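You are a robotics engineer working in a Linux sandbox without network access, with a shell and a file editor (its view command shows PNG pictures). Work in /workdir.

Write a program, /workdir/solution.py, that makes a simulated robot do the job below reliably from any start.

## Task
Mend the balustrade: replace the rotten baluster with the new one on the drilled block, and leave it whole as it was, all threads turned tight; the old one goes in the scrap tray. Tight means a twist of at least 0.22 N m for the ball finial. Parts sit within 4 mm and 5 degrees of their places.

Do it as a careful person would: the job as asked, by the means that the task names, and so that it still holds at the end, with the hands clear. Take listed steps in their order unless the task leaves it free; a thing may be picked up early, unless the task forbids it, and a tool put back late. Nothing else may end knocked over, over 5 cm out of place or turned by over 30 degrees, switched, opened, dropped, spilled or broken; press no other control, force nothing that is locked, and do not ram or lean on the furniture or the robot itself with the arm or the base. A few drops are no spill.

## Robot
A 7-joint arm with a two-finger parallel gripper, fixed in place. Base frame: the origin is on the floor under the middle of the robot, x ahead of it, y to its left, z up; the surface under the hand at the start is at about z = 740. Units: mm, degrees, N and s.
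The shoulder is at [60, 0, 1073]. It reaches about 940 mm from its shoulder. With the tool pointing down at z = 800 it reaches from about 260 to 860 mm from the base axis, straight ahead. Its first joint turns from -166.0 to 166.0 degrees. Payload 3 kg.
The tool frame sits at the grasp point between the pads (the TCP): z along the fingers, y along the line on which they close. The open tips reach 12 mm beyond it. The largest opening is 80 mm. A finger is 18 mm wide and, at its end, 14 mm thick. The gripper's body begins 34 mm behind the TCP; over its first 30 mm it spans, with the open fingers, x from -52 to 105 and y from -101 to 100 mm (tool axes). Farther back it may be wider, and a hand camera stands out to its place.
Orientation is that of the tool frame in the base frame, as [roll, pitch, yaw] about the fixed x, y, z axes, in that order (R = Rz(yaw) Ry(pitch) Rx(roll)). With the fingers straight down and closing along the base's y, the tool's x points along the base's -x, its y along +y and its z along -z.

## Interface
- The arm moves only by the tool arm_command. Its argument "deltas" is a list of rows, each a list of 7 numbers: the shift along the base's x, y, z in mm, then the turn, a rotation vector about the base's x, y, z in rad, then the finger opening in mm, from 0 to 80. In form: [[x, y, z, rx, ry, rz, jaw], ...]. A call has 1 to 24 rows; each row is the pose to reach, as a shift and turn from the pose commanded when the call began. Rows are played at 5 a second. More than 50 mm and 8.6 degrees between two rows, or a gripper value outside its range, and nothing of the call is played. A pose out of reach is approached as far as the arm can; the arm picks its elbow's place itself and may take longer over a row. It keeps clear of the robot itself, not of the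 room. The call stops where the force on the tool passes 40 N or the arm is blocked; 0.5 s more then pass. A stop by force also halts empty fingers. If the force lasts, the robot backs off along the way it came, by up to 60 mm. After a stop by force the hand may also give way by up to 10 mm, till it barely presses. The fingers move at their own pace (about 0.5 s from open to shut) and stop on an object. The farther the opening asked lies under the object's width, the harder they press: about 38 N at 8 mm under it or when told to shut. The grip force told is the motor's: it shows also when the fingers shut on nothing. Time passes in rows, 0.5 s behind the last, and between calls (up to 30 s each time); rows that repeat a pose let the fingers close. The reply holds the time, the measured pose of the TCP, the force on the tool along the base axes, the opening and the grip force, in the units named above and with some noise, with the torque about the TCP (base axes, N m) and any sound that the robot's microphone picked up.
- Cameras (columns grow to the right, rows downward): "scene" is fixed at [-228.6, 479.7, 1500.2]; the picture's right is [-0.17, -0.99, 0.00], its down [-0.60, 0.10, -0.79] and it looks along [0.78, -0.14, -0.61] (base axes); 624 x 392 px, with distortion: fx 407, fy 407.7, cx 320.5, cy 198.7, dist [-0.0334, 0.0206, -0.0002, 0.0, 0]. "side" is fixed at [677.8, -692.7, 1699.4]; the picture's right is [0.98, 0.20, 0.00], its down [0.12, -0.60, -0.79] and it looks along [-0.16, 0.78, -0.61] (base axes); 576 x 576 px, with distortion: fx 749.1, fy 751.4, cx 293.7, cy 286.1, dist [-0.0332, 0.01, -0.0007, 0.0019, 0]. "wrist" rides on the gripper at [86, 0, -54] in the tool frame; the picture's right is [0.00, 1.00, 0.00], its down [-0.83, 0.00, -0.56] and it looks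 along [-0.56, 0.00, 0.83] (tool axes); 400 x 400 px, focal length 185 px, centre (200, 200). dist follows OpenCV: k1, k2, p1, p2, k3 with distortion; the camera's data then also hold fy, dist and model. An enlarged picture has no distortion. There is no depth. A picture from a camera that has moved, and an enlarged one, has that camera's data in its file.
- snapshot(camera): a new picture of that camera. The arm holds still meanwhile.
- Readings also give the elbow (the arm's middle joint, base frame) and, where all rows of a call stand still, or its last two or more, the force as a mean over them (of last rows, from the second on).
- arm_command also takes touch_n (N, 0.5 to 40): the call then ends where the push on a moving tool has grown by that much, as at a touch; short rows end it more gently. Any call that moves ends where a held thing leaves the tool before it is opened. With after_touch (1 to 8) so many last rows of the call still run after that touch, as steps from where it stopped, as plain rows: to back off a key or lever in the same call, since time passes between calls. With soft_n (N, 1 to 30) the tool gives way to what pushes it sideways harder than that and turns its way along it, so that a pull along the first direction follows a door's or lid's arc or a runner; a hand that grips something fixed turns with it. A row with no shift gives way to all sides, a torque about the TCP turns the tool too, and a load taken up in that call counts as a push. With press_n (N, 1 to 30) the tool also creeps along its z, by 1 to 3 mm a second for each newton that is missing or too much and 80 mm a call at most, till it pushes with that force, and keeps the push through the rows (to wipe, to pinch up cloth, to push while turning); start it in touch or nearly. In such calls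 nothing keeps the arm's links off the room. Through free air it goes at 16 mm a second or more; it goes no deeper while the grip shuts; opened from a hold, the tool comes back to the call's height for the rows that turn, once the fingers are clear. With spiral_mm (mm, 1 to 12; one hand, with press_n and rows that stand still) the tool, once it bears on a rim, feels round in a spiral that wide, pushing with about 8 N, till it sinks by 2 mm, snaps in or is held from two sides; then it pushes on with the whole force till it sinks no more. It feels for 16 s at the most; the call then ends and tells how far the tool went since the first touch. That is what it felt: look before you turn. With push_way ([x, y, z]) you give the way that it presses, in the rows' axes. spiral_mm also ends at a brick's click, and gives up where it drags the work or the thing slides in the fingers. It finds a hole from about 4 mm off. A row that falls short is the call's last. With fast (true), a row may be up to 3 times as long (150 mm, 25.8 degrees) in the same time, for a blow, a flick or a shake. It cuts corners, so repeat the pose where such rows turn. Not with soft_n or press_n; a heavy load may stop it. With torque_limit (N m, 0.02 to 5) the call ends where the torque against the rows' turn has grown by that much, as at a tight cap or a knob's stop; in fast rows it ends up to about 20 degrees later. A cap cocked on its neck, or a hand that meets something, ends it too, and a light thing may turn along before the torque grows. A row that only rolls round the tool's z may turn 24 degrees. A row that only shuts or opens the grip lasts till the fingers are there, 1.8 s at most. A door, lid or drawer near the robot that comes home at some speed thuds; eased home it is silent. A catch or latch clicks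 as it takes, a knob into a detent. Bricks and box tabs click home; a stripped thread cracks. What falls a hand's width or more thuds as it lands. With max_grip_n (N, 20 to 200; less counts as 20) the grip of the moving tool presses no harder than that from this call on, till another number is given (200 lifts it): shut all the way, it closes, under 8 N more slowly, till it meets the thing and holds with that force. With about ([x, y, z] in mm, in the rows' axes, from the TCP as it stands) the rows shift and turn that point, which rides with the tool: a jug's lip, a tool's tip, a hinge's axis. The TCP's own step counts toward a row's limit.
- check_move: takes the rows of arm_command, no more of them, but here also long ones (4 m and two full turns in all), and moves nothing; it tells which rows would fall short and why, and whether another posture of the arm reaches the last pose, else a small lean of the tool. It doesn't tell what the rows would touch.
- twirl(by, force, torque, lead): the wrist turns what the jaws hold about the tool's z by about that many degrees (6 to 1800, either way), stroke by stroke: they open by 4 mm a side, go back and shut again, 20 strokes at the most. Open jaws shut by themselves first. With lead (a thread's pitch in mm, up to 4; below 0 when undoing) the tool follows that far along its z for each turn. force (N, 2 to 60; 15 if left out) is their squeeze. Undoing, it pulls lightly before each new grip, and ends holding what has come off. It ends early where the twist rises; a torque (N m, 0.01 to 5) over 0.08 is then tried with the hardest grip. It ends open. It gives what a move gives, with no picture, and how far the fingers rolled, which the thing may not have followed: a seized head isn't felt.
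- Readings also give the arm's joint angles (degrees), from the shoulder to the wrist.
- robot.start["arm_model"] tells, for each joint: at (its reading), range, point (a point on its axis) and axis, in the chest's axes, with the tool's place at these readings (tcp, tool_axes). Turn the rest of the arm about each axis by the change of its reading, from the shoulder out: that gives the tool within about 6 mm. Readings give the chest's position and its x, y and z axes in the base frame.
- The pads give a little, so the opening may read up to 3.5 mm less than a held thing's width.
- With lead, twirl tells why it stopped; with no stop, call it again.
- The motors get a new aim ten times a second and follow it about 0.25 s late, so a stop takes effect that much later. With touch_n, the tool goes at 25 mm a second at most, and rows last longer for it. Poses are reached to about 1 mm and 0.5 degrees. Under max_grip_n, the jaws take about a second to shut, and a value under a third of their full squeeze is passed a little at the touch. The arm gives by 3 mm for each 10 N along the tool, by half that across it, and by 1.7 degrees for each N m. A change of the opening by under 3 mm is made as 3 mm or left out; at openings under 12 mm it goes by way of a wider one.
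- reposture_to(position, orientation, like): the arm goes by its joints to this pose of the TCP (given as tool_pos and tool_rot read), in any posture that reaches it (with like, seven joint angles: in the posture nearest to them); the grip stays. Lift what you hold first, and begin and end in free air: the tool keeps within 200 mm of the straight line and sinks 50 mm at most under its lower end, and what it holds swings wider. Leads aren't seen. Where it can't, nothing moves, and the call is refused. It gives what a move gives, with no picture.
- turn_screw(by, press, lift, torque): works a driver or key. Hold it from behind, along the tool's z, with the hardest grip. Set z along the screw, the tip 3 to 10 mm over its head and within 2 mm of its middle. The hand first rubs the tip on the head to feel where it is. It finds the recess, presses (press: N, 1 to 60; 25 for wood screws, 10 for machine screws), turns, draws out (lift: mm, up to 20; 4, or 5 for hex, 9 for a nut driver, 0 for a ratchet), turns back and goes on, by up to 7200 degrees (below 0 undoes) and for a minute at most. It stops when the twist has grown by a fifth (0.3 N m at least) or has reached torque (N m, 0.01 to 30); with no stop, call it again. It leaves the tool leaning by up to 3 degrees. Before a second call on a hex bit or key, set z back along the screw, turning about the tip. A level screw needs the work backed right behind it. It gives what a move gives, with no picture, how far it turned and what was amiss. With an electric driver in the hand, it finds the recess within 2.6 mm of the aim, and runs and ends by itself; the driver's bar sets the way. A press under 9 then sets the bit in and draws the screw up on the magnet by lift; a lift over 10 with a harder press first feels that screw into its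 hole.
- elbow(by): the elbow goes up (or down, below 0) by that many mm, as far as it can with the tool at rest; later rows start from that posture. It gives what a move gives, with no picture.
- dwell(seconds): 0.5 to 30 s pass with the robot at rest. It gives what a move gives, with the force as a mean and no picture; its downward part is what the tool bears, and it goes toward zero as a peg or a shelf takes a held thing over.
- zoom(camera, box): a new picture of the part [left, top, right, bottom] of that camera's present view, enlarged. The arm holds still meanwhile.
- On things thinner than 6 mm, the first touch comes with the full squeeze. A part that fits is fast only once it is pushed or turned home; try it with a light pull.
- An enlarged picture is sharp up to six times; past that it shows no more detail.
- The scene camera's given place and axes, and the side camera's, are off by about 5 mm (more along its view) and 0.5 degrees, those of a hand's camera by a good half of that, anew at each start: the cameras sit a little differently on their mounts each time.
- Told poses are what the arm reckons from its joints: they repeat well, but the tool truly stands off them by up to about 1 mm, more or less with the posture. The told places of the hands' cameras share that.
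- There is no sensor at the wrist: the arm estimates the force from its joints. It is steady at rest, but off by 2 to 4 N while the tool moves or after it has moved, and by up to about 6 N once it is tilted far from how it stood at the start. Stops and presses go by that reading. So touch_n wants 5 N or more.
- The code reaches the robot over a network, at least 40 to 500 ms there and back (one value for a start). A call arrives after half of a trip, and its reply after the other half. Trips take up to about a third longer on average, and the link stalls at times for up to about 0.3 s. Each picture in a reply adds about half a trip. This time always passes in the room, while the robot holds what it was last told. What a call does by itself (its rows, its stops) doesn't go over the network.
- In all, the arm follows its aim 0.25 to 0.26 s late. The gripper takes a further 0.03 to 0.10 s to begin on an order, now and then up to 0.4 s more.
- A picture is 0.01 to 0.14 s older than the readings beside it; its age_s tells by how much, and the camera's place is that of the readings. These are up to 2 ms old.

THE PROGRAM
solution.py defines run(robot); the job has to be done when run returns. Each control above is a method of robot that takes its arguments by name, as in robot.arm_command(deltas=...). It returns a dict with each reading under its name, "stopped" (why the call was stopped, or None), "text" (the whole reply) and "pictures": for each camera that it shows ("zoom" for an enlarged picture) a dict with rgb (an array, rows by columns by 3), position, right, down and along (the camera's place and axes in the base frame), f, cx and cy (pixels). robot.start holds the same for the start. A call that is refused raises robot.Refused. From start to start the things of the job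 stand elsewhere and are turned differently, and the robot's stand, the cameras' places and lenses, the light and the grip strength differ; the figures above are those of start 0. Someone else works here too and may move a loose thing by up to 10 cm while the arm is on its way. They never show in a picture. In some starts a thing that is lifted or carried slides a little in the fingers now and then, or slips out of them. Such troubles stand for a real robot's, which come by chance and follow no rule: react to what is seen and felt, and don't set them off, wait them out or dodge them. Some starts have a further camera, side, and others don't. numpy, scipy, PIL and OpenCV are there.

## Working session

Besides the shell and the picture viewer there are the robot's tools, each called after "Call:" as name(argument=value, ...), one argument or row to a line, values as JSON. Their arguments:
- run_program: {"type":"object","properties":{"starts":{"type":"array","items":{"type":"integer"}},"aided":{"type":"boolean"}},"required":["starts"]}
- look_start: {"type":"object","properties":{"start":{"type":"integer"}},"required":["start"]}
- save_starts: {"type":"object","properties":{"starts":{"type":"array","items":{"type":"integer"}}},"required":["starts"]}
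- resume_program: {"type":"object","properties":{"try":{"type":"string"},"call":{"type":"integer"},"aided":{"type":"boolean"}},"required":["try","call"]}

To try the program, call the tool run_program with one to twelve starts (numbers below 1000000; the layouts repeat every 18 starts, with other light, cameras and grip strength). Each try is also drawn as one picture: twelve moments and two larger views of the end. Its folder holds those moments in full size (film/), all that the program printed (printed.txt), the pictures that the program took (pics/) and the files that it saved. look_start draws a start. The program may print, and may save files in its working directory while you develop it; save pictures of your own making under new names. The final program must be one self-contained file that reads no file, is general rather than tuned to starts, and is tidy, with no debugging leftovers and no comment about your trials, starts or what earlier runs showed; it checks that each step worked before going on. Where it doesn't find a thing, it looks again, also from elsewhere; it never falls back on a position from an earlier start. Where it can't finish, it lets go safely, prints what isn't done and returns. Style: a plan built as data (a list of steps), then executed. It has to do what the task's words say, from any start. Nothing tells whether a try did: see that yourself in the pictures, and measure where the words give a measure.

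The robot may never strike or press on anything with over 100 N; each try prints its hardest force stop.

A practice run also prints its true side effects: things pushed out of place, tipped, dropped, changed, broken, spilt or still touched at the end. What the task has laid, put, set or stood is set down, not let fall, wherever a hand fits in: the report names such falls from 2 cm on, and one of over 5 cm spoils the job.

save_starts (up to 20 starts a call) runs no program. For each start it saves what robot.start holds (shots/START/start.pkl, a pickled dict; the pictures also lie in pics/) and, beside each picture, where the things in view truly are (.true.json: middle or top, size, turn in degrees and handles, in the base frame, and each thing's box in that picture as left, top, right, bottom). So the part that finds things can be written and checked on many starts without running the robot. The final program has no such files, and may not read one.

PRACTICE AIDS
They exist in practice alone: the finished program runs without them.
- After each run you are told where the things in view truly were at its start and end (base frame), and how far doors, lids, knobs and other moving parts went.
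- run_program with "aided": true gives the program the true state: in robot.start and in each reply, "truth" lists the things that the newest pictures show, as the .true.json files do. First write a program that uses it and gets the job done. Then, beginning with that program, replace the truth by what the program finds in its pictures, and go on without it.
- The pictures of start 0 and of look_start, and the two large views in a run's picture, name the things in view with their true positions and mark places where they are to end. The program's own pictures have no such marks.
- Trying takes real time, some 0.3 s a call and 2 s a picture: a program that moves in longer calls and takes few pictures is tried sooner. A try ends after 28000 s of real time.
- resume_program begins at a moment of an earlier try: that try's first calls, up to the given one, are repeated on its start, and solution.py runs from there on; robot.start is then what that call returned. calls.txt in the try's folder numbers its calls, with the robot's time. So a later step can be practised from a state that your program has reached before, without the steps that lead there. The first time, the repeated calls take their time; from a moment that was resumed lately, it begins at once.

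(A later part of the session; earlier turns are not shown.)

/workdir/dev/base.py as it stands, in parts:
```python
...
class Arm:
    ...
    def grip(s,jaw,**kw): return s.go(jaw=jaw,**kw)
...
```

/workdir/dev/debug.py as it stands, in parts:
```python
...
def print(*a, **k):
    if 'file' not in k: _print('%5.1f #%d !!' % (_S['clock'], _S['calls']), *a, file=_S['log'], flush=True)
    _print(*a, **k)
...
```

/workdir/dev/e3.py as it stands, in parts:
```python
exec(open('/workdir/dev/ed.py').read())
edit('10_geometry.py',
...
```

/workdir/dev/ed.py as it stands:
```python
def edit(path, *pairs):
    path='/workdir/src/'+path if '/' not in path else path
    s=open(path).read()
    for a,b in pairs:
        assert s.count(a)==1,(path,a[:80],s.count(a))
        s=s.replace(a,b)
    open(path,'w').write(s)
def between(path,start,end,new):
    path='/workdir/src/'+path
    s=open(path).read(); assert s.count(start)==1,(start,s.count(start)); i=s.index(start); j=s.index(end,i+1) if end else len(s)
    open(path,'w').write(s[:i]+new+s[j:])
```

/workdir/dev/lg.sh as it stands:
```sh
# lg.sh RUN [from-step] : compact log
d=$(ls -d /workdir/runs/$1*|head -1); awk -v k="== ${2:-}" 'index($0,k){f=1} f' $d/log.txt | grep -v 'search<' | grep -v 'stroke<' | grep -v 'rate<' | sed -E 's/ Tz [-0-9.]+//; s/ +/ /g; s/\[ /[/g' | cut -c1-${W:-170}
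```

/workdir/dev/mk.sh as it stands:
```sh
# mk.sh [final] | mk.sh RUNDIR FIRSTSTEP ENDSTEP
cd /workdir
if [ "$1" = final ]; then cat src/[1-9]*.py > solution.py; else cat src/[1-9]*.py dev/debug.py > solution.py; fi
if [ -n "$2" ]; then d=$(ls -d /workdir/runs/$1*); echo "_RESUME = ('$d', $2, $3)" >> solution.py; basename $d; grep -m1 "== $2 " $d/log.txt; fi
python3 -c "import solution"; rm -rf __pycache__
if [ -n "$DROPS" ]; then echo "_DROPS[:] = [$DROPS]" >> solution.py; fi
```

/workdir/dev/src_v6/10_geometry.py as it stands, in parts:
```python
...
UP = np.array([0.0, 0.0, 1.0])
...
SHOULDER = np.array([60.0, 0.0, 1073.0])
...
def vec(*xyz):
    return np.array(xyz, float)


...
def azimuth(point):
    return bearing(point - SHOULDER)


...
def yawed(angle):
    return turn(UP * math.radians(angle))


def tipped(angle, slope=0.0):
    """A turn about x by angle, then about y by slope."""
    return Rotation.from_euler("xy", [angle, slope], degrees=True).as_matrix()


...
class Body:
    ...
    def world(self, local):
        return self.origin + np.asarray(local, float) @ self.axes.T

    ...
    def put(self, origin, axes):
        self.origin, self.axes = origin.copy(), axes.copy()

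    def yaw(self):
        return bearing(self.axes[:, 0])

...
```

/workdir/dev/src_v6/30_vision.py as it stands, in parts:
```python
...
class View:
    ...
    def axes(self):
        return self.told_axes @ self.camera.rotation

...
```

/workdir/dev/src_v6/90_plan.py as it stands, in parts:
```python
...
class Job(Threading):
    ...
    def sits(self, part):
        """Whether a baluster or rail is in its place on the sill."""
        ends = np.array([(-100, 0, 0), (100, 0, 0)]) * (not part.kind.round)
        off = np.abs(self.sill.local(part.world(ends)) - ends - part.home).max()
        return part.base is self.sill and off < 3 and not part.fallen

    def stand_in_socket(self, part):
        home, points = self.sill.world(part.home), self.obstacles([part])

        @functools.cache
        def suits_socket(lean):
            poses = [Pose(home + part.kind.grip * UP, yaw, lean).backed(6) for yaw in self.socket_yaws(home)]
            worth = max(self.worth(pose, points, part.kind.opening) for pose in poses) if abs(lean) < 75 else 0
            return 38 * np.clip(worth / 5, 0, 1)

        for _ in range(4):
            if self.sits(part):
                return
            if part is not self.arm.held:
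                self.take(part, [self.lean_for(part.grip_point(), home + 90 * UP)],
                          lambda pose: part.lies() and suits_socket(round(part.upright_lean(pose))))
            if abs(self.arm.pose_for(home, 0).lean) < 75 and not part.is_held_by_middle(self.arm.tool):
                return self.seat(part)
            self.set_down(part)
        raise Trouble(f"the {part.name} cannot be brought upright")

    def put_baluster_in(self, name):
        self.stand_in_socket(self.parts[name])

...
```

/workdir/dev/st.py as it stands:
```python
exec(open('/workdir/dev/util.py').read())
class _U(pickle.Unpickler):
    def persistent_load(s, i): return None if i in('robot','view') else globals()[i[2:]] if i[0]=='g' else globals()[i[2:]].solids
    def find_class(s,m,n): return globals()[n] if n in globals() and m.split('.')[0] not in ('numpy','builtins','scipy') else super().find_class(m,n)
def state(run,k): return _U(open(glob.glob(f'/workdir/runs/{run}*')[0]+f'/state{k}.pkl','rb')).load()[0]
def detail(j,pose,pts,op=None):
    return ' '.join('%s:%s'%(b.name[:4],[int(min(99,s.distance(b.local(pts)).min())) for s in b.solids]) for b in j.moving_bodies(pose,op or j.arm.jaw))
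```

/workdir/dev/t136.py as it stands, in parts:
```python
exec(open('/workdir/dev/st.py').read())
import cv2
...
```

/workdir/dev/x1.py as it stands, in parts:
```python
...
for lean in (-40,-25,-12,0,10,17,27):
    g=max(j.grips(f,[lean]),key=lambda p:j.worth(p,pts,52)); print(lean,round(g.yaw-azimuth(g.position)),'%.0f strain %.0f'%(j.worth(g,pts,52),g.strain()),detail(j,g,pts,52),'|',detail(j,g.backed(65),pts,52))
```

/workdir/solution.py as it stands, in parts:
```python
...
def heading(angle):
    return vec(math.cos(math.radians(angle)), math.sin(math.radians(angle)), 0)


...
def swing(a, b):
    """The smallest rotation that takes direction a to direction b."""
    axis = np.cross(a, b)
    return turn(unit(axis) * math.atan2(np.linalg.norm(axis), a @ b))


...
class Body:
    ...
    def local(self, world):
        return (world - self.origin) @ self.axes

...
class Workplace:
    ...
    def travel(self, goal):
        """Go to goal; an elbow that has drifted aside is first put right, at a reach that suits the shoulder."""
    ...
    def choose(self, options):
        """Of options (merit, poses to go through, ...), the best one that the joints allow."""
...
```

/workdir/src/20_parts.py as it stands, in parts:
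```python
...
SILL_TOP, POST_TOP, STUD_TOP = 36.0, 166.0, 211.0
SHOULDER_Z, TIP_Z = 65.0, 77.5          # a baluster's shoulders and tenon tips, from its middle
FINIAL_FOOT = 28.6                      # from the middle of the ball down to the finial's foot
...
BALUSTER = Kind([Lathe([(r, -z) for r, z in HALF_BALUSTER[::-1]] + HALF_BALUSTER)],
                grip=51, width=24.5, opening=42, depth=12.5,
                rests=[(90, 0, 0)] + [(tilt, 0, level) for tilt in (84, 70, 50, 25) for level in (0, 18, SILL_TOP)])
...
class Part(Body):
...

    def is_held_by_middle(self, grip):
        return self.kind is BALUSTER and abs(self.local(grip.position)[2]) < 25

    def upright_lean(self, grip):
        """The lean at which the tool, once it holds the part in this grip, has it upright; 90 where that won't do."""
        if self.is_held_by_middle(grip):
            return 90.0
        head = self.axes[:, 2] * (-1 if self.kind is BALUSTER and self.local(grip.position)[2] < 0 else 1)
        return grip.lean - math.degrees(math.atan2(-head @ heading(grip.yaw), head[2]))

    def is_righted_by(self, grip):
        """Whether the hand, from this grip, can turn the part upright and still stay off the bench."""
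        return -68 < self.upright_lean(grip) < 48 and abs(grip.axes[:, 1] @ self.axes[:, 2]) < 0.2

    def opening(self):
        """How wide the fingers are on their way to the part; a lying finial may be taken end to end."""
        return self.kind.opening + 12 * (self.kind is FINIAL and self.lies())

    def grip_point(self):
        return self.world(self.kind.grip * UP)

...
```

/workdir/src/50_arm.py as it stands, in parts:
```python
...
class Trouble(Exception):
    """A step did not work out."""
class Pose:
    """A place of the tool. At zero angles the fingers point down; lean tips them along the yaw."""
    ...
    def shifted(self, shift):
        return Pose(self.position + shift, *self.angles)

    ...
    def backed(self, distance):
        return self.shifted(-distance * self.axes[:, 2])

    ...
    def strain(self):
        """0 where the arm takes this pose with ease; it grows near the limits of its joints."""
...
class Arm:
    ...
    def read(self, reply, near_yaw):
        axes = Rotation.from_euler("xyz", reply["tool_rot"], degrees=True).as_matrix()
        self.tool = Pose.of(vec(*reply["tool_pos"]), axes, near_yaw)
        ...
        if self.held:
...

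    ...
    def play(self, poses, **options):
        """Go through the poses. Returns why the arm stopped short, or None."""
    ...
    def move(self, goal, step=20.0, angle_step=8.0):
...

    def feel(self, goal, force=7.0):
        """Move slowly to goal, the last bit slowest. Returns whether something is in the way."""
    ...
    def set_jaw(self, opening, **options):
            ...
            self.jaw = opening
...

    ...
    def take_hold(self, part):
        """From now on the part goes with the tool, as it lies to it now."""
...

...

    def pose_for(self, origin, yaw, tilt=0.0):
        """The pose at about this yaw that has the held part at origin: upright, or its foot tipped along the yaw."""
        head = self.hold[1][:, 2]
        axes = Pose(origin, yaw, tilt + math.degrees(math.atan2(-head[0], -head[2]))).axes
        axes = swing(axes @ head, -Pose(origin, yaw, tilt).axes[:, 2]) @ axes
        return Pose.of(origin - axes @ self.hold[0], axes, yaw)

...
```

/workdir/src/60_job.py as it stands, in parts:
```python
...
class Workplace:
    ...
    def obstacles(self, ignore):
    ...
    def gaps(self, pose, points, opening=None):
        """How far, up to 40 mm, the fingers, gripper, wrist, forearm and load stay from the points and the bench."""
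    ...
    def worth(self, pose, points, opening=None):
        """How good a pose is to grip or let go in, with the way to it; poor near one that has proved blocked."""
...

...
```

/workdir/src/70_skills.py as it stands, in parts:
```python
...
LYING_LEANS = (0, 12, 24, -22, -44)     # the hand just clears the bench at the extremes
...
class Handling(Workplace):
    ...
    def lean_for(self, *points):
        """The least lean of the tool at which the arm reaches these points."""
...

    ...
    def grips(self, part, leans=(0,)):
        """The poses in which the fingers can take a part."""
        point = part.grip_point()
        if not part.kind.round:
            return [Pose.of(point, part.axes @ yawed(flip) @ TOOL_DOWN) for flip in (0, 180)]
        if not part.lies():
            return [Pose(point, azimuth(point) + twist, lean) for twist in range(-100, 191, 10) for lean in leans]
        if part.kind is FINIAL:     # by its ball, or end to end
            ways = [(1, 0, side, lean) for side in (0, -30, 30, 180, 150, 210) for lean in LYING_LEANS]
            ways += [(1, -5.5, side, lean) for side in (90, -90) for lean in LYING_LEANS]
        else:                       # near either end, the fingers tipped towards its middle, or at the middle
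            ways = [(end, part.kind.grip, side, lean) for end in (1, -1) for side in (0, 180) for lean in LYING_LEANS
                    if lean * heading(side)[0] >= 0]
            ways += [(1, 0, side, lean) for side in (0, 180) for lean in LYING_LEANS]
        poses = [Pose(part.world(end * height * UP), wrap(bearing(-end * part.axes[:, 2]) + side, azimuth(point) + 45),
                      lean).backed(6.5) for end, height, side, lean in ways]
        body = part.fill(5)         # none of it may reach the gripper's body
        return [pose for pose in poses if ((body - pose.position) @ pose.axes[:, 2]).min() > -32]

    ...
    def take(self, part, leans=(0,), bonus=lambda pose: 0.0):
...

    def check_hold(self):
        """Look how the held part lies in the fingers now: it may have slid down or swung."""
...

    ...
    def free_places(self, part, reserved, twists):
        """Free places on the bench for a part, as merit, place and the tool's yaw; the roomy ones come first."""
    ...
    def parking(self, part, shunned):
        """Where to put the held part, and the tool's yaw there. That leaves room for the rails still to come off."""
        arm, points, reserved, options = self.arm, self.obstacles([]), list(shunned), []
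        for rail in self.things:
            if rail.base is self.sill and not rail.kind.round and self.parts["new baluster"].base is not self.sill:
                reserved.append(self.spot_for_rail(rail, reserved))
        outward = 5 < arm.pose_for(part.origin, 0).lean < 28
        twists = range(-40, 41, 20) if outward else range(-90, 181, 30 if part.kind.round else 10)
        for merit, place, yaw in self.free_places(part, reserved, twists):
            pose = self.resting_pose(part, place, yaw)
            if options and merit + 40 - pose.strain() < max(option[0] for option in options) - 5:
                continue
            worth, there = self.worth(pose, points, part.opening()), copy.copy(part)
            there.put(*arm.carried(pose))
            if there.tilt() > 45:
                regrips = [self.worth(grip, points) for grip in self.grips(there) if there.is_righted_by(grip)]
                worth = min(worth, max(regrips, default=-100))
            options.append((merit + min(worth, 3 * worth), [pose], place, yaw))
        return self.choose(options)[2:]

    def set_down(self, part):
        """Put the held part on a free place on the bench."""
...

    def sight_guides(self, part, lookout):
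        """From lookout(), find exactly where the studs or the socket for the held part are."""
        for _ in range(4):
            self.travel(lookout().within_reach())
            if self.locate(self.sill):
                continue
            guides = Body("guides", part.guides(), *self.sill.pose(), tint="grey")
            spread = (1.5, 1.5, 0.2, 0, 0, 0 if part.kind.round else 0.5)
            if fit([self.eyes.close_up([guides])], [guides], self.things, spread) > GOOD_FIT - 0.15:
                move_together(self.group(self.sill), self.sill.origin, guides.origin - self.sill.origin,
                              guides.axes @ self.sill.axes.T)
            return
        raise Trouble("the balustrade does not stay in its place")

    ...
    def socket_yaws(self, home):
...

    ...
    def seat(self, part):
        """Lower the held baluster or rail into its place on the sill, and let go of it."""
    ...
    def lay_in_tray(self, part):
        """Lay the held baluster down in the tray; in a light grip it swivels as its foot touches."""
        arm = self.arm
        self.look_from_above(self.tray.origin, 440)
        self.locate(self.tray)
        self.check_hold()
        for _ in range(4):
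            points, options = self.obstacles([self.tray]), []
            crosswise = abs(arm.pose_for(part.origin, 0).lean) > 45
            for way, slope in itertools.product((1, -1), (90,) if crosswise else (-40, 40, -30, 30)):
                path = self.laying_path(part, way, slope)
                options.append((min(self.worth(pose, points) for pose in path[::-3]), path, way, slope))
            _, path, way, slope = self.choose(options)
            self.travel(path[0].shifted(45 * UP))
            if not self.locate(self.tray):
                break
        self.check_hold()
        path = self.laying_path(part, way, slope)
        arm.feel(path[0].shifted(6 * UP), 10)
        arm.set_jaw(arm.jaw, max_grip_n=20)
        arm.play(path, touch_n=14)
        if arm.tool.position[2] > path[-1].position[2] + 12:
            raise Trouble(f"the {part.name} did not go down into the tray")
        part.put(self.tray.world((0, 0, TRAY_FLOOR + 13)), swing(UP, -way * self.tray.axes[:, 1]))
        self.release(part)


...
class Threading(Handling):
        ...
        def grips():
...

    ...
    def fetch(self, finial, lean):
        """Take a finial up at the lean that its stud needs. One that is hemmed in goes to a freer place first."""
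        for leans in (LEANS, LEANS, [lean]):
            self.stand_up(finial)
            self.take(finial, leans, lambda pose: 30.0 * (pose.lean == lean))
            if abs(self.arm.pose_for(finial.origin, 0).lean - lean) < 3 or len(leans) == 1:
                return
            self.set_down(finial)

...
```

View /workdir/runs/074_start313/film.png

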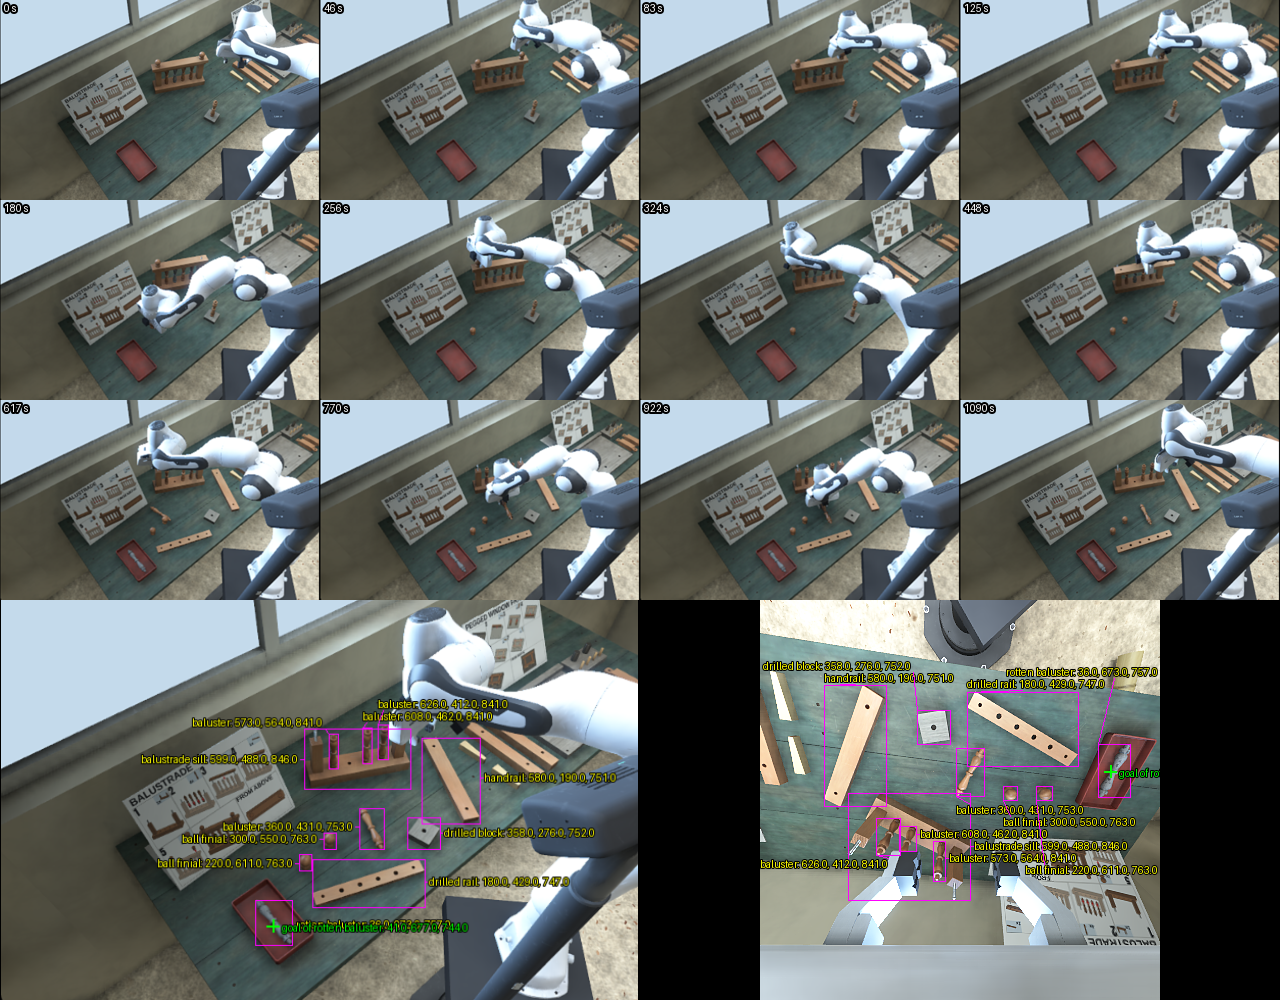

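```bash
cd /workdir && cat > dev/t313.py <<'E'
exec(open('/workdir/dev/st.py').read())
j=state('074_start313',8); j.blocked=[]
p=j.parts['new baluster']; print(p.home, j.sill.origin, j.sill.yaw())
home=j.sill.world(p.home); pts=j.obstacles([p]); print(home, azimuth(home), np.linalg.norm((home-SHOULDER)[:2]))
for lean in (-78,-72,-66,-60,-50,-40,0,30,40,46,50,60,68,78):
    ws=[(j.worth(Pose(home+51*UP,y,lean).backed(6),pts,42),y) for y in j.socket_yaws(home)]
    w,y=max(ws); ps=Pose(home+51*UP,y,lean).backed(6); print(lean,'%.1f yaw %.0f strain %.1f'%(w,y,ps.strain()), j.gaps(ps,pts,42).round())
p.base=None; p.put(vec(360.2,430.7,751.6), yawed(25.6)@tipped(90)); print(p.axes[:,2])
for g in j.grips(p): print(g.position.round(), g.angles.round(), '%.0f'%j.worth(g,pts,42), round(p.upright_lean(g)), p.is_righted_by(g), 'strain %.0f'%g.strain(), j.gaps(g,pts,42).round())
E
python3 dev/t313.py
```

```text
[ 27.   0. 101.] [600.51 488.57 738.75] 109.16954735969053
[591.41 513.92 839.76] 44.041636101004414 739.2676168756722
-78 -92.6 yaw 169 strain 22.2 [ -7. -23.  40.  40.]
-72 -83.4 yaw 179 strain 47.3 [ -0. -12.  40.  40.]
-66 -59.3 yaw 179 strain 24.7 [ -0. -12.  40.  40.]
-60 -42.6 yaw 189 strain 43.9 [ 5.  1. 40. 40.]
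-50 -16.6 yaw 189 strain 17.9 [ 4.  1. 40. 40.]
-40 -4.7 yaw 189 strain 6.0 [ 4.  1. 40. 40.]
0 13.5 yaw -31 strain 0.0 [21. 14. 40. 40.]
30 2.9 yaw 19 strain 0.0 [ 6.  3. 40. 40.]
40 -4.7 yaw 9 strain 6.0 [ 4.  1. 40. 40.]
46 -11.9 yaw 9 strain 13.2 [ 4.  1. 40. 40.]
50 -16.6 yaw 9 strain 17.9 [ 4.  1. 40. 40.]
60 -42.6 yaw 9 strain 43.9 [ 5.  1. 40. 40.]
68 -67.0 yaw -1 strain 31.7 [ -0. -12.  40.  40.]
78 -92.6 yaw -11 strain 22.2 [ -7. -23.  40.  40.]
[ 0.43 -0.9   0.  ]
[382. 385. 758.] [116.   0.   0.] 29 -90 False strain 0 [34. 29. 40. 40.]
[383. 383. 758.] [116.  12.   0.] 6 -78 False strain 1 [29.  7. 40. 36.]
[383. 382. 758.] [116.  24.   0.] -21 -66 True strain 6 [24. -5. 35. 25.]
[382. 385. 758.] [-64.   0.   0.] -41 90 False strain 70 [34. 29. 40. 40.]
[383. 383. 758.] [-64. -22.   0.] -65 68 False strain 74 [24.  9. 36. 27.]
[384. 381. 756.] [-64. -44.   0.] -109 46 True strain 80 [ 12. -10.  21.  19.]
[338. 477. 758.] [-64.   0.   0.] -101 -90 False strain 109 [40.  7. 40. 40.]
[338. 478. 758.] [-64.  12.   0.] -138 -78 False strain 109 [ 40. -10.  40.  40.]
[337. 479. 758.] [-64.  24.   0.] -183 -66 True strain 109 [ 40. -24.  40.  40.]
[338. 477. 758.] [116.   0.   0.] 23 90 False strain 0 [40. 23. 40. 40.]
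[337. 479. 758.] [116. -22.   0.] 2 68 False strain 0 [40.  2. 40. 40.]
[336. 481. 756.] [116. -44.   0.] -60 46 True strain 0 [ 34. -20.  13.  40.]
[360. 431. 758.] [116.   0.   0.] 32 90 False strain 0 [40. 32. 40. 40.]
[361. 429. 758.] [116.  12.   0.] 9 90 False strain 0 [40.  9. 40. 40.]
[361. 428. 758.] [116.  24.   0.] -14 90 False strain 7 [40. -2. 40. 39.]
[359. 433. 758.] [116. -22.   0.] 40 90 False strain 0 [40. 40. 40. 40.]
[360. 431. 758.] [-64.   0.   0.] -71 90 False strain 90 [40. 20. 40. 40.]
[360. 432. 758.] [-64.  12.   0.] -87 90 False strain 91 [40.  3. 40. 40.]
[359. 433. 758.] [-64.  24.   0.] -119 90 False strain 91 [40. -9. 40. 40.]
[361. 429. 758.] [-64. -22.   0.] -67 90 False strain 95 [40. 29. 40. 40.]
```

```bash
cd /workdir && sed -n '120,200p' dev/debug.py; grep -n "def fit_held" -A22 src/*.py | cut -d- -f3- ; grep -n "^def \|^class " src/10_geometry.py; sed -n '/^class Bench/,$p' src/40_search.py; cp -r src dev/src_v7
```

```text
def print(*a, **k):
    if 'file' not in k: _print('%5.1f #%d !!' % (_S['clock'], _S['calls']), *a, file=_S['log'], flush=True)
    _print(*a, **k)
def run(robot):
    _S['log'] = open('log.txt', 'w')
    try:
        _S['robot'] = r = _Robot(robot)
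        if _RESUME:
            job, _S['calls'] = _U(open('%s/state%d.pkl' % _RESUME[:2], 'rb')).load()
            job.views = []; job.blocked = []; job.eyes.offsets = getattr(job.eyes, 'offsets', []); job.eyes.first = [job.eyes.snapshot('scene')]; job.arm.pick_lean = 0; job.arm.joints = vec(*robot.start['joint angles'])
            if not getattr(job, 'first_stand', None): job.first_stand = _U(open('%s/state2.pkl' % _RESUME[0], 'rb')).load()[0].sill
            if _LOST:
                a = job.arm; a.read(robot.start, azimuth(vec(*robot.start['tool_pos'])) + 45); a.aim = a.tool; a.jaw = 80; job.parts[_LOST].base = None; job.find_anew(job.parts[_LOST])
            globals()['Job'] = lambda robot: job
            PLAN[:] = PLAN[_RESUME[1]:_RESUME[2]]
        _run(r)
    except Exception: print(traceback.format_exc()[-900:])
    finally: pickle.dump(_S['rec'], open('rec.pkl', 'wb')); pickle.dump(_fits, open('fits.pkl', 'wb')); _S['log'].close()
src/40_search.py:68:def fit_held(view, part, others, tool_axes):
    """Fit a part that may have slid down between the fingers or swung about their line. Returns the share seen."""
    (origin, axes), line, found = part.pose(), tool_axes[:, 1], []
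    for swung in (0, -4, 4, -14, 14, -28, 28):
        for slid, play in ((0, 1), (3, 2), (7, 2), (11, 2), (15, 2), (20, 3)):
            part.put(origin - slid * UP, turn(math.radians(swung) * line) @ axes)
            seen = fit([view], [part], others, (1 + play, 0.5, play, 0.3, play + abs(swung) / 4, 0.3), tool_axes)
            change = (np.linalg.norm(part.origin - origin) + 0.5 * angle_between(part.axes[:, 2], axes[:, 2])
                      + 10 * angle_between(part.axes @ axes.T @ line, line))
            found.append((seen + 0.5 * tint_share([view], part, [], part.tint) - 0.004 * change, seen, part.pose()))
        _, seen, pose = max(found, key=lambda entry: entry[0])
        if seen > 0.75 and swung > 0:
            break
    part.put(*pose)
    return seen


class Bench:
    """Where the bench top is free, and how high the things on it stand that have no model."""

    MIDDLE, REACH, CELL, TALL = vec(250, 0, 0), 850.0, 10.0, 270.0

    def __init__(self, views, known, z):
24:def vec(*xyz):
28:def unit(v):
32:def wrap(angle, middle=0.0, period=360.0):
36:def heading(angle):
40:def bearing(v):
44:def azimuth(point):
48:def around_robot(side, radius, z=BENCH_Z):
52:def turn(rotvec):
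56:def yawed(angle):
60:def tipped(angle, slope=0.0):
65:def swing(a, b):
71:def angle_between(a, b):
75:class Box:
121:class Pan(Box):
128:class Lathe:
182:class Bound(Lathe):
189:class Hole:
207:def edge_rows(points, tangents, weights):
214:def circle_rows(centre, radius, phi, weights):
219:class Body:
260:def move_together(bodies, pivot, shift, rotation):
class Bench:
    """Where the bench top is free, and how high the things on it stand that have no model."""

    MIDDLE, REACH, CELL, TALL = vec(250, 0, 0), 850.0, 10.0, 270.0

    def __init__(self, views, known, z):
        self.z = z
        self.grid = level_grid(self.MIDDLE, self.REACH, self.CELL, z)
        # The bright hand tints the picture near it, so that part counts half.
        masks = [(view.clear_of([]) + cv2.erode(view.clear_of([]), np.ones((131, 41)))) / 2 for view in views]
        height = np.full(self.grid.shape[:2], self.TALL)
        for level in np.arange(self.TALL - 15, -1, -15):
            open_air = [view.tint_at("bench", self.grid + level * UP, mask)[0] for view, mask in zip(views, masks)]
            height[np.sum(open_air, axis=0) > 0.9] = level
        patches, _ = ndimage.label(ndimage.binary_opening(height == 0, np.ones((5, 5))))
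        large = (np.bincount(patches.ravel()) > 150)[patches] & (patches > 0)
        top = cv2.fillConvexPoly(np.zeros(large.shape, np.uint8), cv2.convexHull(np.argwhere(large)[:, ::-1]), 1) > 0
        height[self.distance_to(known) < 30] = 0
        height = ndimage.grey_opening(height, 2)
        self.room, self.inland = self.distance_from(~top | (height > 0)), self.distance_from(~top)
        radius = np.linalg.norm(self.grid[..., :2] - SHOULDER[:2], axis=2)
        beyond = top[self.cells(SHOULDER + 0.85 * (self.grid - SHOULDER))] & (radius > 760)
        height[(ndimage.distance_transform_edt(top) < 3) & ~beyond | (radius > 1000)] = 0
        self.height = height
        flank = ndimage.minimum_filter(height, 3)
        self.points = np.vstack([(self.grid + level * UP)[(height >= level) & (flank < level + 15)]
                                 for level in np.arange(15, self.TALL + 1, 15)])

    def cells(self, points):
        index = np.rint((points[..., :2] - self.grid[0, 0, :2]) / self.CELL).astype(int)
        return tuple(np.moveaxis(np.clip(index, 0, len(self.grid) - 1), -1, 0))

    def distance_to(self, bodies):
        """For each cell, how far it lies from the ground that the bodies cover."""
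        covered = np.zeros(self.grid.shape[:2], bool)
        for body in bodies:
            covered[self.cells(body.fill(7))] = True
        return self.distance_from(covered)

    def distance_from(self, cells):
        return ndimage.distance_transform_edt(~cells) * self.CELL
```

```bash
cd /workdir && cat > dev/e1.py <<'E'
exec(open('/workdir/dev/ed.py').read())
between('src/20_parts.py','    def is_held_by_middle(self, grip):','    def opening(self):','''    def is_righted_by(self, grip):
        """Whether the hand, from this grip, can turn the lying part upright and still stay off the bench."""
        head = self.axes[:, 2]
        if self.kind is BALUSTER:
            return abs(self.local(grip.position)[2]) > 25
        lean = grip.lean - math.degrees(math.atan2(-head @ heading(grip.yaw), head[2]))
        return -68 < lean < 48 and abs(grip.axes[:, 1] @ head) < 0.2

''')
edit('src/20_parts.py',("SHOULDER_Z, TIP_Z = 65.0, 77.5          # a baluster's shoulders and tenon tips, from its middle",
"BELLY_Z, SHOULDER_Z, TIP_Z = 42.0, 65.0, 77.5   # a baluster's bellies, shoulders and tenon tips, from its middle"))
edit('src/50_arm.py',('''    def pose_for(self, origin, yaw, tilt=0.0):''','''    def upright_lean(self):
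        """The lean at which the tool has the held part upright."""
        head = self.hold[1][:, 2]
        return math.degrees(math.atan2(-head[0], -head[2]))

    def pose_for(self, origin, yaw, tilt=0.0):'''),
('''        head = self.hold[1][:, 2]
        axes = Pose(origin, yaw, tilt + math.degrees(math.atan2(-head[0], -head[2]))).axes
        axes = swing(axes @ head, -Pose(origin, yaw, tilt).axes[:, 2]) @ axes
''','''        axes = Pose(origin, yaw, tilt + self.upright_lean()).axes
        axes = swing(axes @ self.hold[1][:, 2], -Pose(origin, yaw, tilt).axes[:, 2]) @ axes
'''))
edit('src/70_skills.py',
('''ways = [(end, part.kind.grip, side, lean) for end in (1, -1) for side in (0, 180) for lean in LYING_LEANS
''','''ways = [(end, BELLY_Z, side, lean) for end in (1, -1) for side in (0, 180) for lean in LYING_LEANS
'''),
('outward = 5 < arm.pose_for(part.origin, 0).lean < 28','outward = 5 < arm.upright_lean() < 28'),
('crosswise = abs(arm.pose_for(part.origin, 0).lean) > 45','crosswise = abs(arm.upright_lean()) > 45'),
('abs(self.arm.pose_for(finial.origin, 0).lean - lean) < 3','abs(self.arm.upright_lean() - lean) < 3'),
('''    def sight_guides(self, part, lookout):''','''    def swivel_path(self, part, place, yaw, lean):
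        """Poses that swing the hand up over the held baluster, as far as lean, while its foot stays on place."""
        tool, start = self.arm.tool, np.clip(self.arm.upright_lean(), -80, 80)
        pivot, poses = (part.world(BELLY_Z * UP) - tool.position) @ tool.axes, []
        for tilt, angle in np.linspace((start - self.arm.upright_lean(), start), (0, lean), 19):
            pose = Pose(place - (TIP_Z + BELLY_Z) * Pose(place, yaw, tilt).axes[:, 2], yaw, angle)
            poses.append(pose.shifted(-pose.axes @ pivot))
        return poses

    def swivel(self, part, lean):
        """Stand a baluster that is held crosswise on the bench, and swivel the hand round it in a light grip."""
        arm, points, options = self.arm, self.obstacles([]), []
        twists = range(-45, 46, 15) if arm.upright_lean() > 0 else range(135, 181, 15)
        for merit, place, yaw in self.free_places(part, [], twists)[:100]:
            path = self.swivel_path(part, place, yaw, lean)
            options.append((merit + 3 * min(self.worth(pose, points) for pose in path[::6]), path, place, yaw))
        _, path, place, yaw = self.choose(options)
        self.travel(path[0].shifted(30 * UP))
        self.check_hold()
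        path = self.swivel_path(part, place, yaw, lean)
        arm.feel(path[0].shifted(-5 * UP), 6)
        arm.set_jaw(arm.jaw, max_grip_n=20)
        sink = (arm.tool.position[2] - path[0].position[2] - 1.0) * UP
        if not arm.play([pose.shifted(sink) for pose in path], touch_n=25):
            part.put(place + TIP_Z * UP, swing(part.axes[:, 2], UP) @ part.axes)
            arm.take_hold(part)
        arm.set_jaw(arm.jaw, max_grip_n=200)
        arm.move(arm.aim.shifted(30 * UP))
        self.check_hold()

    def sight_guides(self, part, lookout):'''))
between('src/90_plan.py','    def stand_in_socket(self, part):','    def put_baluster_in','''    def stand_in_socket(self, part):
        """Put a baluster in its socket. One that lies awkwardly is laid out in a free place first."""
        arm, home = self.arm, self.sill.world(part.home)
        for _ in range(6):
            if self.sits(part):
                return
            if part is not arm.held:
                self.take(part, [self.lean_for(part.grip_point(), home + 90 * UP)],
                          lambda grip: 38.0 * part.is_righted_by(grip))
            if not part.is_righted_by(arm.tool):
                self.set_down(part)
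            elif not -15 < arm.upright_lean() < 35:
                self.swivel(part, self.lean_for(home + 90 * UP))
            else:
                return self.seat(part)
        raise Trouble(f"the {part.name} cannot be brought upright")

''')
E
python3 dev/e1.py && sh dev/mk.sh 074_start313 8 9 && echo "_LOST='new baluster'" >> solution.py; grep -n "upright_lean\|is_held_by" src/*.py
```

```text
src/20_parts.py:88:    def is_held_by_middle(self, grip):
src/20_parts.py:91:    def upright_lean(self, grip):
src/20_parts.py:93:        if self.is_held_by_middle(grip):
src/20_parts.py:100:        return -68 < self.upright_lean(grip) < 48 and abs(grip.axes[:, 1] @ self.axes[:, 2]) < 0.2
src/90_plan.py:84:                          lambda pose: part.lies() and suits_socket(round(part.upright_lean(pose))))
src/90_plan.py:85:            if abs(self.arm.pose_for(home, 0).lean) < 75 and not part.is_held_by_middle(self.arm.tool):Traceback (most recent call last):
  File "/workdir/dev/e1.py", line 2, in <module>
    between('src/20_parts.py','    def is_held_by_middle(self, grip):','    def opening(self):','''    def is_righted_by(self, grip):
    ~~~~~~~^^^^^^^^^^^^^^^^^^^^^^^^^^^^^^^^^^^^^^^^^^^^^^^^^^^^^^^^^^^^^^^^^^^^^^^^^^^^^^^^^^^^^^^^^^^^^^^^^^^^^^^^^^^^^^^^^^^^^^^^^^
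            """Whether the hand, from this grip, can turn the lying part upright and still stay off the bench."""
            ^^^^^^^^^^^^^^^^^^^^^^^^^^^^^^^^^^^^^^^^^^^^^^^^^^^^^^^^^^^^^^^^^^^^^^^^^^^^^^^^^^^^^^^^^^^^^^^^^^^^^
    ...<5 lines>...
    
    
    ''')
    ^^^^
  File "<string>", line 10, in between
FileNotFoundError: [Errno 2] No such file or directory: '/workdir/src/src/20_parts.py'
```

```bash
cd /workdir && sed -i "s#'src/#'#g" dev/e1.py && python3 dev/e1.py && sh dev/mk.sh 074_start313 8 9 && echo "_LOST='new baluster'" >> solution.py; grep -n "upright_lean\|is_held_by" src/*.py
```

```text
074_start313
553.8 #247 == 8 put the new baluster in
src/50_arm.py:232:    def upright_lean(self):
src/50_arm.py:239:        axes = Pose(origin, yaw, tilt + self.upright_lean()).axes
src/70_skills.py:218:        outward = 5 < arm.upright_lean() < 28
src/70_skills.py:254:        tool, start = self.arm.tool, np.clip(self.arm.upright_lean(), -80, 80)
src/70_skills.py:256:        for tilt, angle in np.linspace((start - self.arm.upright_lean(), start), (0, lean), 19):
src/70_skills.py:264:        twists = range(-45, 46, 15) if arm.upright_lean() > 0 else range(135, 181, 15)
src/70_skills.py:381:            crosswise = abs(arm.upright_lean()) > 45
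src/70_skills.py:524:            if abs(self.arm.upright_lean() - lean) < 3 or len(leans) == 1:
src/90_plan.py:81:            elif not -15 < arm.upright_lean() < 35:
```

Call:
resume_program(
  try="074_start313",
  call=306,
)

```text
start 313: the program ran to its end; ended at 854 s after 78 calls; force stops 0; side effects: none; picture: runs/075_start313/film.png
truly, at the start (base frame, mm): balustrade sill middle [600.0, 488.0, 846.0], turned -70.0 degrees; baluster middle [573.0, 565.0, 841.0], turned -70.0 degrees; baluster middle [358.0, 276.0, 829.0], turned -29.0 degrees; baluster middle [609.0, 463.0, 841.0], turned -70.0 degrees; baluster middle [627.0, 412.0, 841.0], turned -70.0 degrees; drilled rail middle [600.0, 488.0, 913.0], turned -70.0 degrees; handrail middle [600.0, 488.0, 931.0], turned -70.0 degrees; ball finial middle [555.0, 615.0, 965.0], turned -70.0 degrees; ball finial middle [645.0, 361.0, 965.0], turned -70.0 degrees; rotten baluster middle [591.0, 514.0, 841.0], turned -70.0 degrees; scrap tray top [41.0, 677.0, 744.0], turned -45.0 degrees; drilled block middle [358.0, 276.0, 752.0], turned -29.0 degrees
truly, at the end (base frame, mm): balustrade sill middle [599.0, 488.0, 846.0], turned -71.0 degrees; baluster middle [573.0, 564.0, 841.0], turned -71.0 degrees; baluster middle [590.0, 513.0, 841.0], turned -24.0 degrees; baluster middle [608.0, 462.0, 841.0], turned -71.0 degrees; baluster middle [626.0, 412.0, 841.0], turned -71.0 degrees; drilled rail middle [180.0, 429.0, 747.0], turned -65.0 degrees; handrail middle [580.0, 190.0, 751.0], turned 20.0 degrees; ball finial middle [300.0, 550.0, 763.0], turned 173.0 degrees; ball finial middle [220.0, 611.0, 763.0], turned 36.0 degrees; rotten baluster middle [36.0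, 673.0, 757.0], turned 135.0 degrees; scrap tray top [41.0, 677.0, 744.0], turned -45.0 degrees; drilled block middle [358.0, 276.0, 752.0], turned -29.0 degrees; leaflet middle [327.0, 879.0, 873.0], turned -41.0 degrees
put the new baluster in: the new baluster does not lie in the fingers as it should
put the new baluster in: the new baluster does not lie in the fingers as it should
The balustrade is mended.
```

```bash
cd /workdir && W=200 sh dev/lg.sh 075 8 | tail -n +9
```

```text
758.9 #267 take<stand_in_socket<put_baluster_in 8 {'max_grip_n': 200} [401.3 451.1 757.1] F [-2.1 -0.2 3. ] w 24.4 J 49 41 0 104 10 54 17 sw 0
760.6 #268 pull<lift<_l 5 {'touch_n': 9} [401.2 450.6 771.3] F [-1.4 1.1 2. ] w 24.4 J 49 39 0 105 10 55 17 sw 0
760.6 #269 choose swivel 32 [15.3 68.1 0. ]
768.4 #270 hop<travel<swivel 12 [334.7 488.3 892.3] F [0.5 1.8 0.7] w 24.4 J -5 77 77 141 -150 108 118 sw -73
768.4 #271 fit33 check_hold<swivel v8 new baluster 1 0.91 [338. 489.3 846.7] yaw -74.9 tilt 3.5 d [-2.8 -0.8 -0.9] 
771.5 #272 swivel<stand_in_socket<put_baluster_in 8 {'touch_n': 6} [333.9 488.5 862.4] F [-2.1 3.3 3.1] w 24.4 stopped in row 7: the force on the tool changed by as much as was asked; the commanded po
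772.7 #273 swivel<stand_in_socket<put_baluster_in 3 {'touch_n': 6} [333.8 488.5 862.4] F [-1.4 1.7 2.9] w 24.4 stopped in row 3: the force on the tool changed by as much as was asked; the commanded po
774.0 #274 swivel<stand_in_socket<put_baluster_in 1 {'max_grip_n': 20} [334.7 488.7 862.3] F [-1.5 1.2 2.3] w 24.4 J -4 80 72 140 -158 111 118 sw -75
778.5 #275 stand_in_socket<put_baluster_in<f 19 {'touch_n': 25} [341.2 490. 865. ] F [-2.8 0.9 1. ] w 24.4 J -12 82 86 118 -85 83 89 sw -82
779.8 #276 swivel<stand_in_socket<put_baluster_in 1 {'max_grip_n': 200} [341.2 490. 865. ] F [-2.8 0.8 0.9] w 24.4 J -12 82 86 118 -85 83 89 sw -82
780.8 #277 move<swivel<stand_in_socket 2 [341.9 490. 895.2] F [-0.8 0.9 1.9] w 24.4 J -12 80 89 118 -82 84 89 sw -81
780.8 #278 fit34 check_hold<swivel v9 new baluster 1 0.54 [326.8 486. 840.1] yaw -73.8 tilt 15.5 d [-14. -4. -6.8] 
780.8 #278 !! put the new baluster in: the new baluster does not lie in the fingers as it should
783.2 #279 recover<g<attempt 1 {'max_grip_n': 200} [341.8 490. 894.8] F [-0.9 1.1 1.9] w 24.4 J -12 80 89 118 -82 84 89 sw -81
783.2 #279 == 8 put the new baluster in
783.2 #280 choose seat_yaw 10 [-11. 0.5 0.3]
787.9 #281 hop<travel<sight_guides 17 [379.4 554.7 1219.8] F [-1.6 1.2 1.5] w 24.4 J 9 59 105 71 -64 111 74 sw -80
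790.0 #282 reposture [17.9, 24.0, 56.3, 75.2, -20.0, 90.7, 56.1] None
792.0 #283 reposture [47.6, 16.6, 15.7, 75.3, -4.5, 89.0, 47.3] None
797.7 #284 hop<travel<sight_guides 24 [593. 510.8 982.4] F [-0.9 1.1 1.7] w 24.4 J 39 39 6 74 -4 65 57 sw -4
799.1 #285 hop<travel<sight_guides 4 [594. 513.2 925.2] F [-0.9 2. 1.3] w 24.4 J 39 43 6 76 -5 60 57 sw -4
799.1 #286 fit35 confirm<locate v10 sill 4 0.83 [600.7 488.4 738.6] yaw 109.1 tilt 0.2 d [-1.2 0.5 -0. ] 
799.1 #287 fit36 sight_guides<seat v11 guides 1 0.04 [600.2 490.1 738.6] yaw 109.1 tilt 0.2 d [-0.5 1.7 -0. ] 
800.5 #288 hop<hover<seat 1 [592.8 512.9 908.2] F [-0.7 0.1 2.3] w 24.4 J 39 44 5 77 -5 58 57 sw -4
800.5 #289 fit37 check_hold<hover v12 new baluster 1 0.54 [581.2 515.2 847.7] yaw -100.2 tilt 13.6 d [-10.6 1.8 -12.2] 
800.5 #289 !! put the new baluster in: the new baluster does not lie in the fingers as it should
803.0 #290 recover<g<attempt 1 {'max_grip_n': 200} [592.6 513. 907.5] F [-0.4 -0.2 2.2] w 24.4 J 39 44 5 77 -5 58 57 sw -4
803.0 #290 == 8 put the new baluster in
803.0 #291 choose seat_yaw 10 [-10.9 0.5 0.3]
804.2 #292 hop<travel<sight_guides 1 [592.6 512.9 925.4] F [1.1 1.4 0.4] w 24.4 J 39 42 6 76 -5 60 57 sw -4
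804.2 #293 fit38 confirm<locate v13 sill 4 0.86 [600.8 488.3 738.5] yaw 109.1 tilt 0.2 d [0.1 -0.1 -0. ] 
804.2 #294 fit39 sight_guides<seat v14 guides 1 0.11 [602.7 489.4 738.6] yaw 109.1 tilt 0.2 d [1.9 1.1 0. ] 
805.8 #295 hop<hover<seat 1 [592.9 512.9 907.7] F [0.7 0.4 2.4] w 24.4 J 39 44 5 77 -5 58 57 sw -4
805.8 #296 fit40 check_hold<hover v15 new baluster 1 0.56 [579.9 515.5 847.8] yaw -100.3 tilt 14.2 d [-12. 2.1 -11.7] 
809.4 #297 move<hover<seat 4 [589.9 513.9 920.8] F [-0.9 0.4 1.7] w 24.4 J 46 38 0 86 -16 47 67 sw -1
814.3 #298 seat<stand_in_socket<put_baluster_in 21 {'touch_n': 12} [590. 514. 907.7] F [1.6 2. 1.5] w 24.4 J 46 39 0 86 -16 46 67 sw -1
814.3 #299 fit41 check_hold<enter v16 new baluster 1 0.69 [576.1 516.4 849.9] yaw -100.1 tilt 25.9 d [-15.7 2.9 3.6] 
817.8 #300 pull<seat<stand_in_socket 5 {'touch_n': 9} [590. 513.8 920.9] F [0.5 2.3 1. ] w 24.4 J 46 38 0 86 -16 47 67 sw -1
817.8 #301 choose seat_yaw 1 [8.5 40.7 1. ]
822.9 #302 hop<travel<sight_guides 19 [579. 511.3 935.2] F [0.8 -0.2 2.7] w 24.4 J 56 31 -13 103 -55 20 88 sw 2
822.9 #303 fit42 confirm<locate v17 sill 4 0.87 [601.1 489.2 739.3] yaw 109.0 tilt 0.2 d [0.3 0.8 0.7] 
822.9 #304 fit43 sight_guides<seat v18 guides 1 0.48 [601.1 489.5 739.3] yaw 109.0 tilt 0.2 d [-0. 0.4 0. ] 
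824.3 #305 hop<hover<seat 1 [579.3 513.4 918.5] F [0.8 0.6 0.7] w 24.4 J 57 33 -14 102 -56 19 90 sw 2
824.3 #306 fit44 check_hold<hover v19 new baluster 1 0.66 [590.6 514.7 860.1] yaw -81.6 tilt 0.9 d [-1.1 -0.8 -0.3] 
826.8 #307 move<hover<seat 1 [581.1 513.7 918. ] F [0.5 0.3 0.2] w 24.4 J 56 34 -13 102 -55 19 88 sw 2
827.6 #308 move<hover<seat 1 [582.2 513.3 918.9] F [0.5 0.1 0. ] w 24.4 J 56 34 -12 102 -55 19 88 sw 2
832.4 #309 seat<stand_in_socket<put_baluster_in 21 {'touch_n': 12} [582.4 513.2 905.4] F [0.8 0.2 1.7] w 24.4 J 56 35 -13 101 -56 18 90 sw 2
832.4 #310 fit45 check_hold<enter v20 new baluster 1 0.79 [586. 514.9 849.2] yaw -81.4 tilt 14.7 d [-6.8 0. 2.4] 
835.8 #311 seat<stand_in_socket<put_baluster_in 4 {'touch_n': 8} [582. 512.9 904.1] F [1. 0.1 3.2] w 24.4 stopped in row 4: the force on the tool changed by as much as was asked; the commanded pos J 5
837.5 #312 pull<seat<stand_in_socket 5 {'touch_n': 9} [582.4 513.5 918.2] F [-0.6 1.3 0.3] w 24.4 J 56 34 -13 102 -55 19 88 sw 2
837.5 #313 choose seat_yaw -15 [8.9 54.6 0.2]
839.2 #314 hop<travel<sight_guides 2 [574.5 512.3 930.9] F [1. 3.4 0.9] w 24.4 J 73 35 -31 103 -80 17 118 sw 12
839.2 #315 fit46 confirm<locate v21 sill 4 0.91 [601.1 489. 739.5] yaw 109.2 tilt 0.2 d [0. -0.5 0.2] 
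839.2 #316 fit47 sight_guides<seat v22 guides 1 0.87 [601. 489.3 739.4] yaw 109.2 tilt 0.2 d [-0.1 0.2 -0. ] 
840.6 #317 hop<hover<seat 1 [573.8 513.4 913.9] F [-1. 0. 1.3] w 24.4 J 83 42 -44 103 -72 10 118 sw 22
840.6 #318 fit48 check_hold<hover v23 new baluster 1 0.74 [590.2 516.1 859.6] yaw -80.8 tilt 0.9 d [-1. -0.1 -0.8] 
843.0 #319 move<hover<seat 1 [575.5 513.9 914.7] F [-1.1 1.4 1.2] w 24.4 J 81 41 -42 103 -70 11 114 sw 20
843.9 #320 move<hover<seat 1 [575.9 513.6 914.7] F [-1.1 0.9 1.1] w 24.4 J 81 41 -42 103 -70 11 114 sw 20
848.7 #321 seat<stand_in_socket<put_baluster_in 21 {'touch_n': 12} [576.5 513.2 901.2] F [1.9 1.7 2.4] w 24.4 J 81 43 -42 102 -71 10 116 sw 22
848.7 #322 fit49 check_hold<enter v24 new baluster 1 0.75 [593.1 515.6 847.6] yaw -80.7 tilt 1.0 d [1. 0.3 1. ] 
851.7 #323 seat<stand_in_socket<put_baluster_in 4 {'touch_n': 8} [576. 513.1 893. ] F [0.3 1.6 -0.7] w 24.4 J 81 44 -43 102 -71 9 118 sw 22
852.8 #324 let_go<release<seat 1 [576. 513. 893.1] F [0.1 1.5 -0.5] w 42.4 J 81 44 -43 102 -71 9 118 sw 22
854.2 #325 move<release<seat 4 [540.5 507.4 920.5] F [-1.6 1.9 2.5] w 42.4 J 88 38 -46 109 -72 11 118 sw 21
854.2 #325 !! The balustrade is mended.
```

```bash
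cd /workdir && python3 dev/vf.py 075 400 3 33 34 37 41 44 45 && sed -n 1,40p dev/vf.py
```

```text
"""vf.py run size cols fitnumbers/vN... : overlays of fits"""
exec(open('/workdir/dev/util.py').read())
run=sys.argv[1]; run=run if '/' in run else glob.glob(f'/workdir/runs/{run}*')[0]
rec=pickle.load(open(run+'/rec.pkl','rb')); fits=pickle.load(open(run+'/fits.pkl','rb'))
def mk(n,o,a,g=None):
    K=dict(sill=SILL,tray=TRAY,block=BLOCK,baluster=BALUSTER,rail=DRILLED_RAIL,handrail=HANDRAIL,finial=FINIAL)
    if n=='guides': return Body(n,[{**STUDS,**SOCKETS}[x] for x in g],o,a,tint='grey')
    p=Part(n,K[n.split()[-1]]); p.put(o,a); p.tint='grey' if 'rotten' in n else p.tint; return p
def getfit(k,after=True):
    f=fits[k]; c=Camera(); c.shift,c.rotation,c.bench_colour=f['cam']
    vs=[mkview(rec[n],c) for n in f['views']]
    B=[mk(b[0],*(p if after else b[1:]),f['guides']) for b,p in zip(f['bodies'],f['after'])]; O=[mk(*b) for b in f['others']]
    return vs,B,O,f
if sys.argv[0].endswith('vf.py'):
    sz=int(sys.argv[2]); ims=[]
    for a in sys.argv[4:]:
        if a[0]=='v': im=cv2.resize(rec[int(a[1:])]['pic']['rgb'][...,::-1],(sz,sz),interpolation=cv2.INTER_CUBIC)
        else:
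            vs,B,O,f=getfit(int(a)); im=draw(vs[-1],B,O,k=sz/400); a+=' %s %.2f'%(B[0].name,f['share'])
        cv2.putText(im,a,(3,14),0,.5,(0,255,255),1); ims.append(im)
    sheet(ims,int(sys.argv[3]))
```

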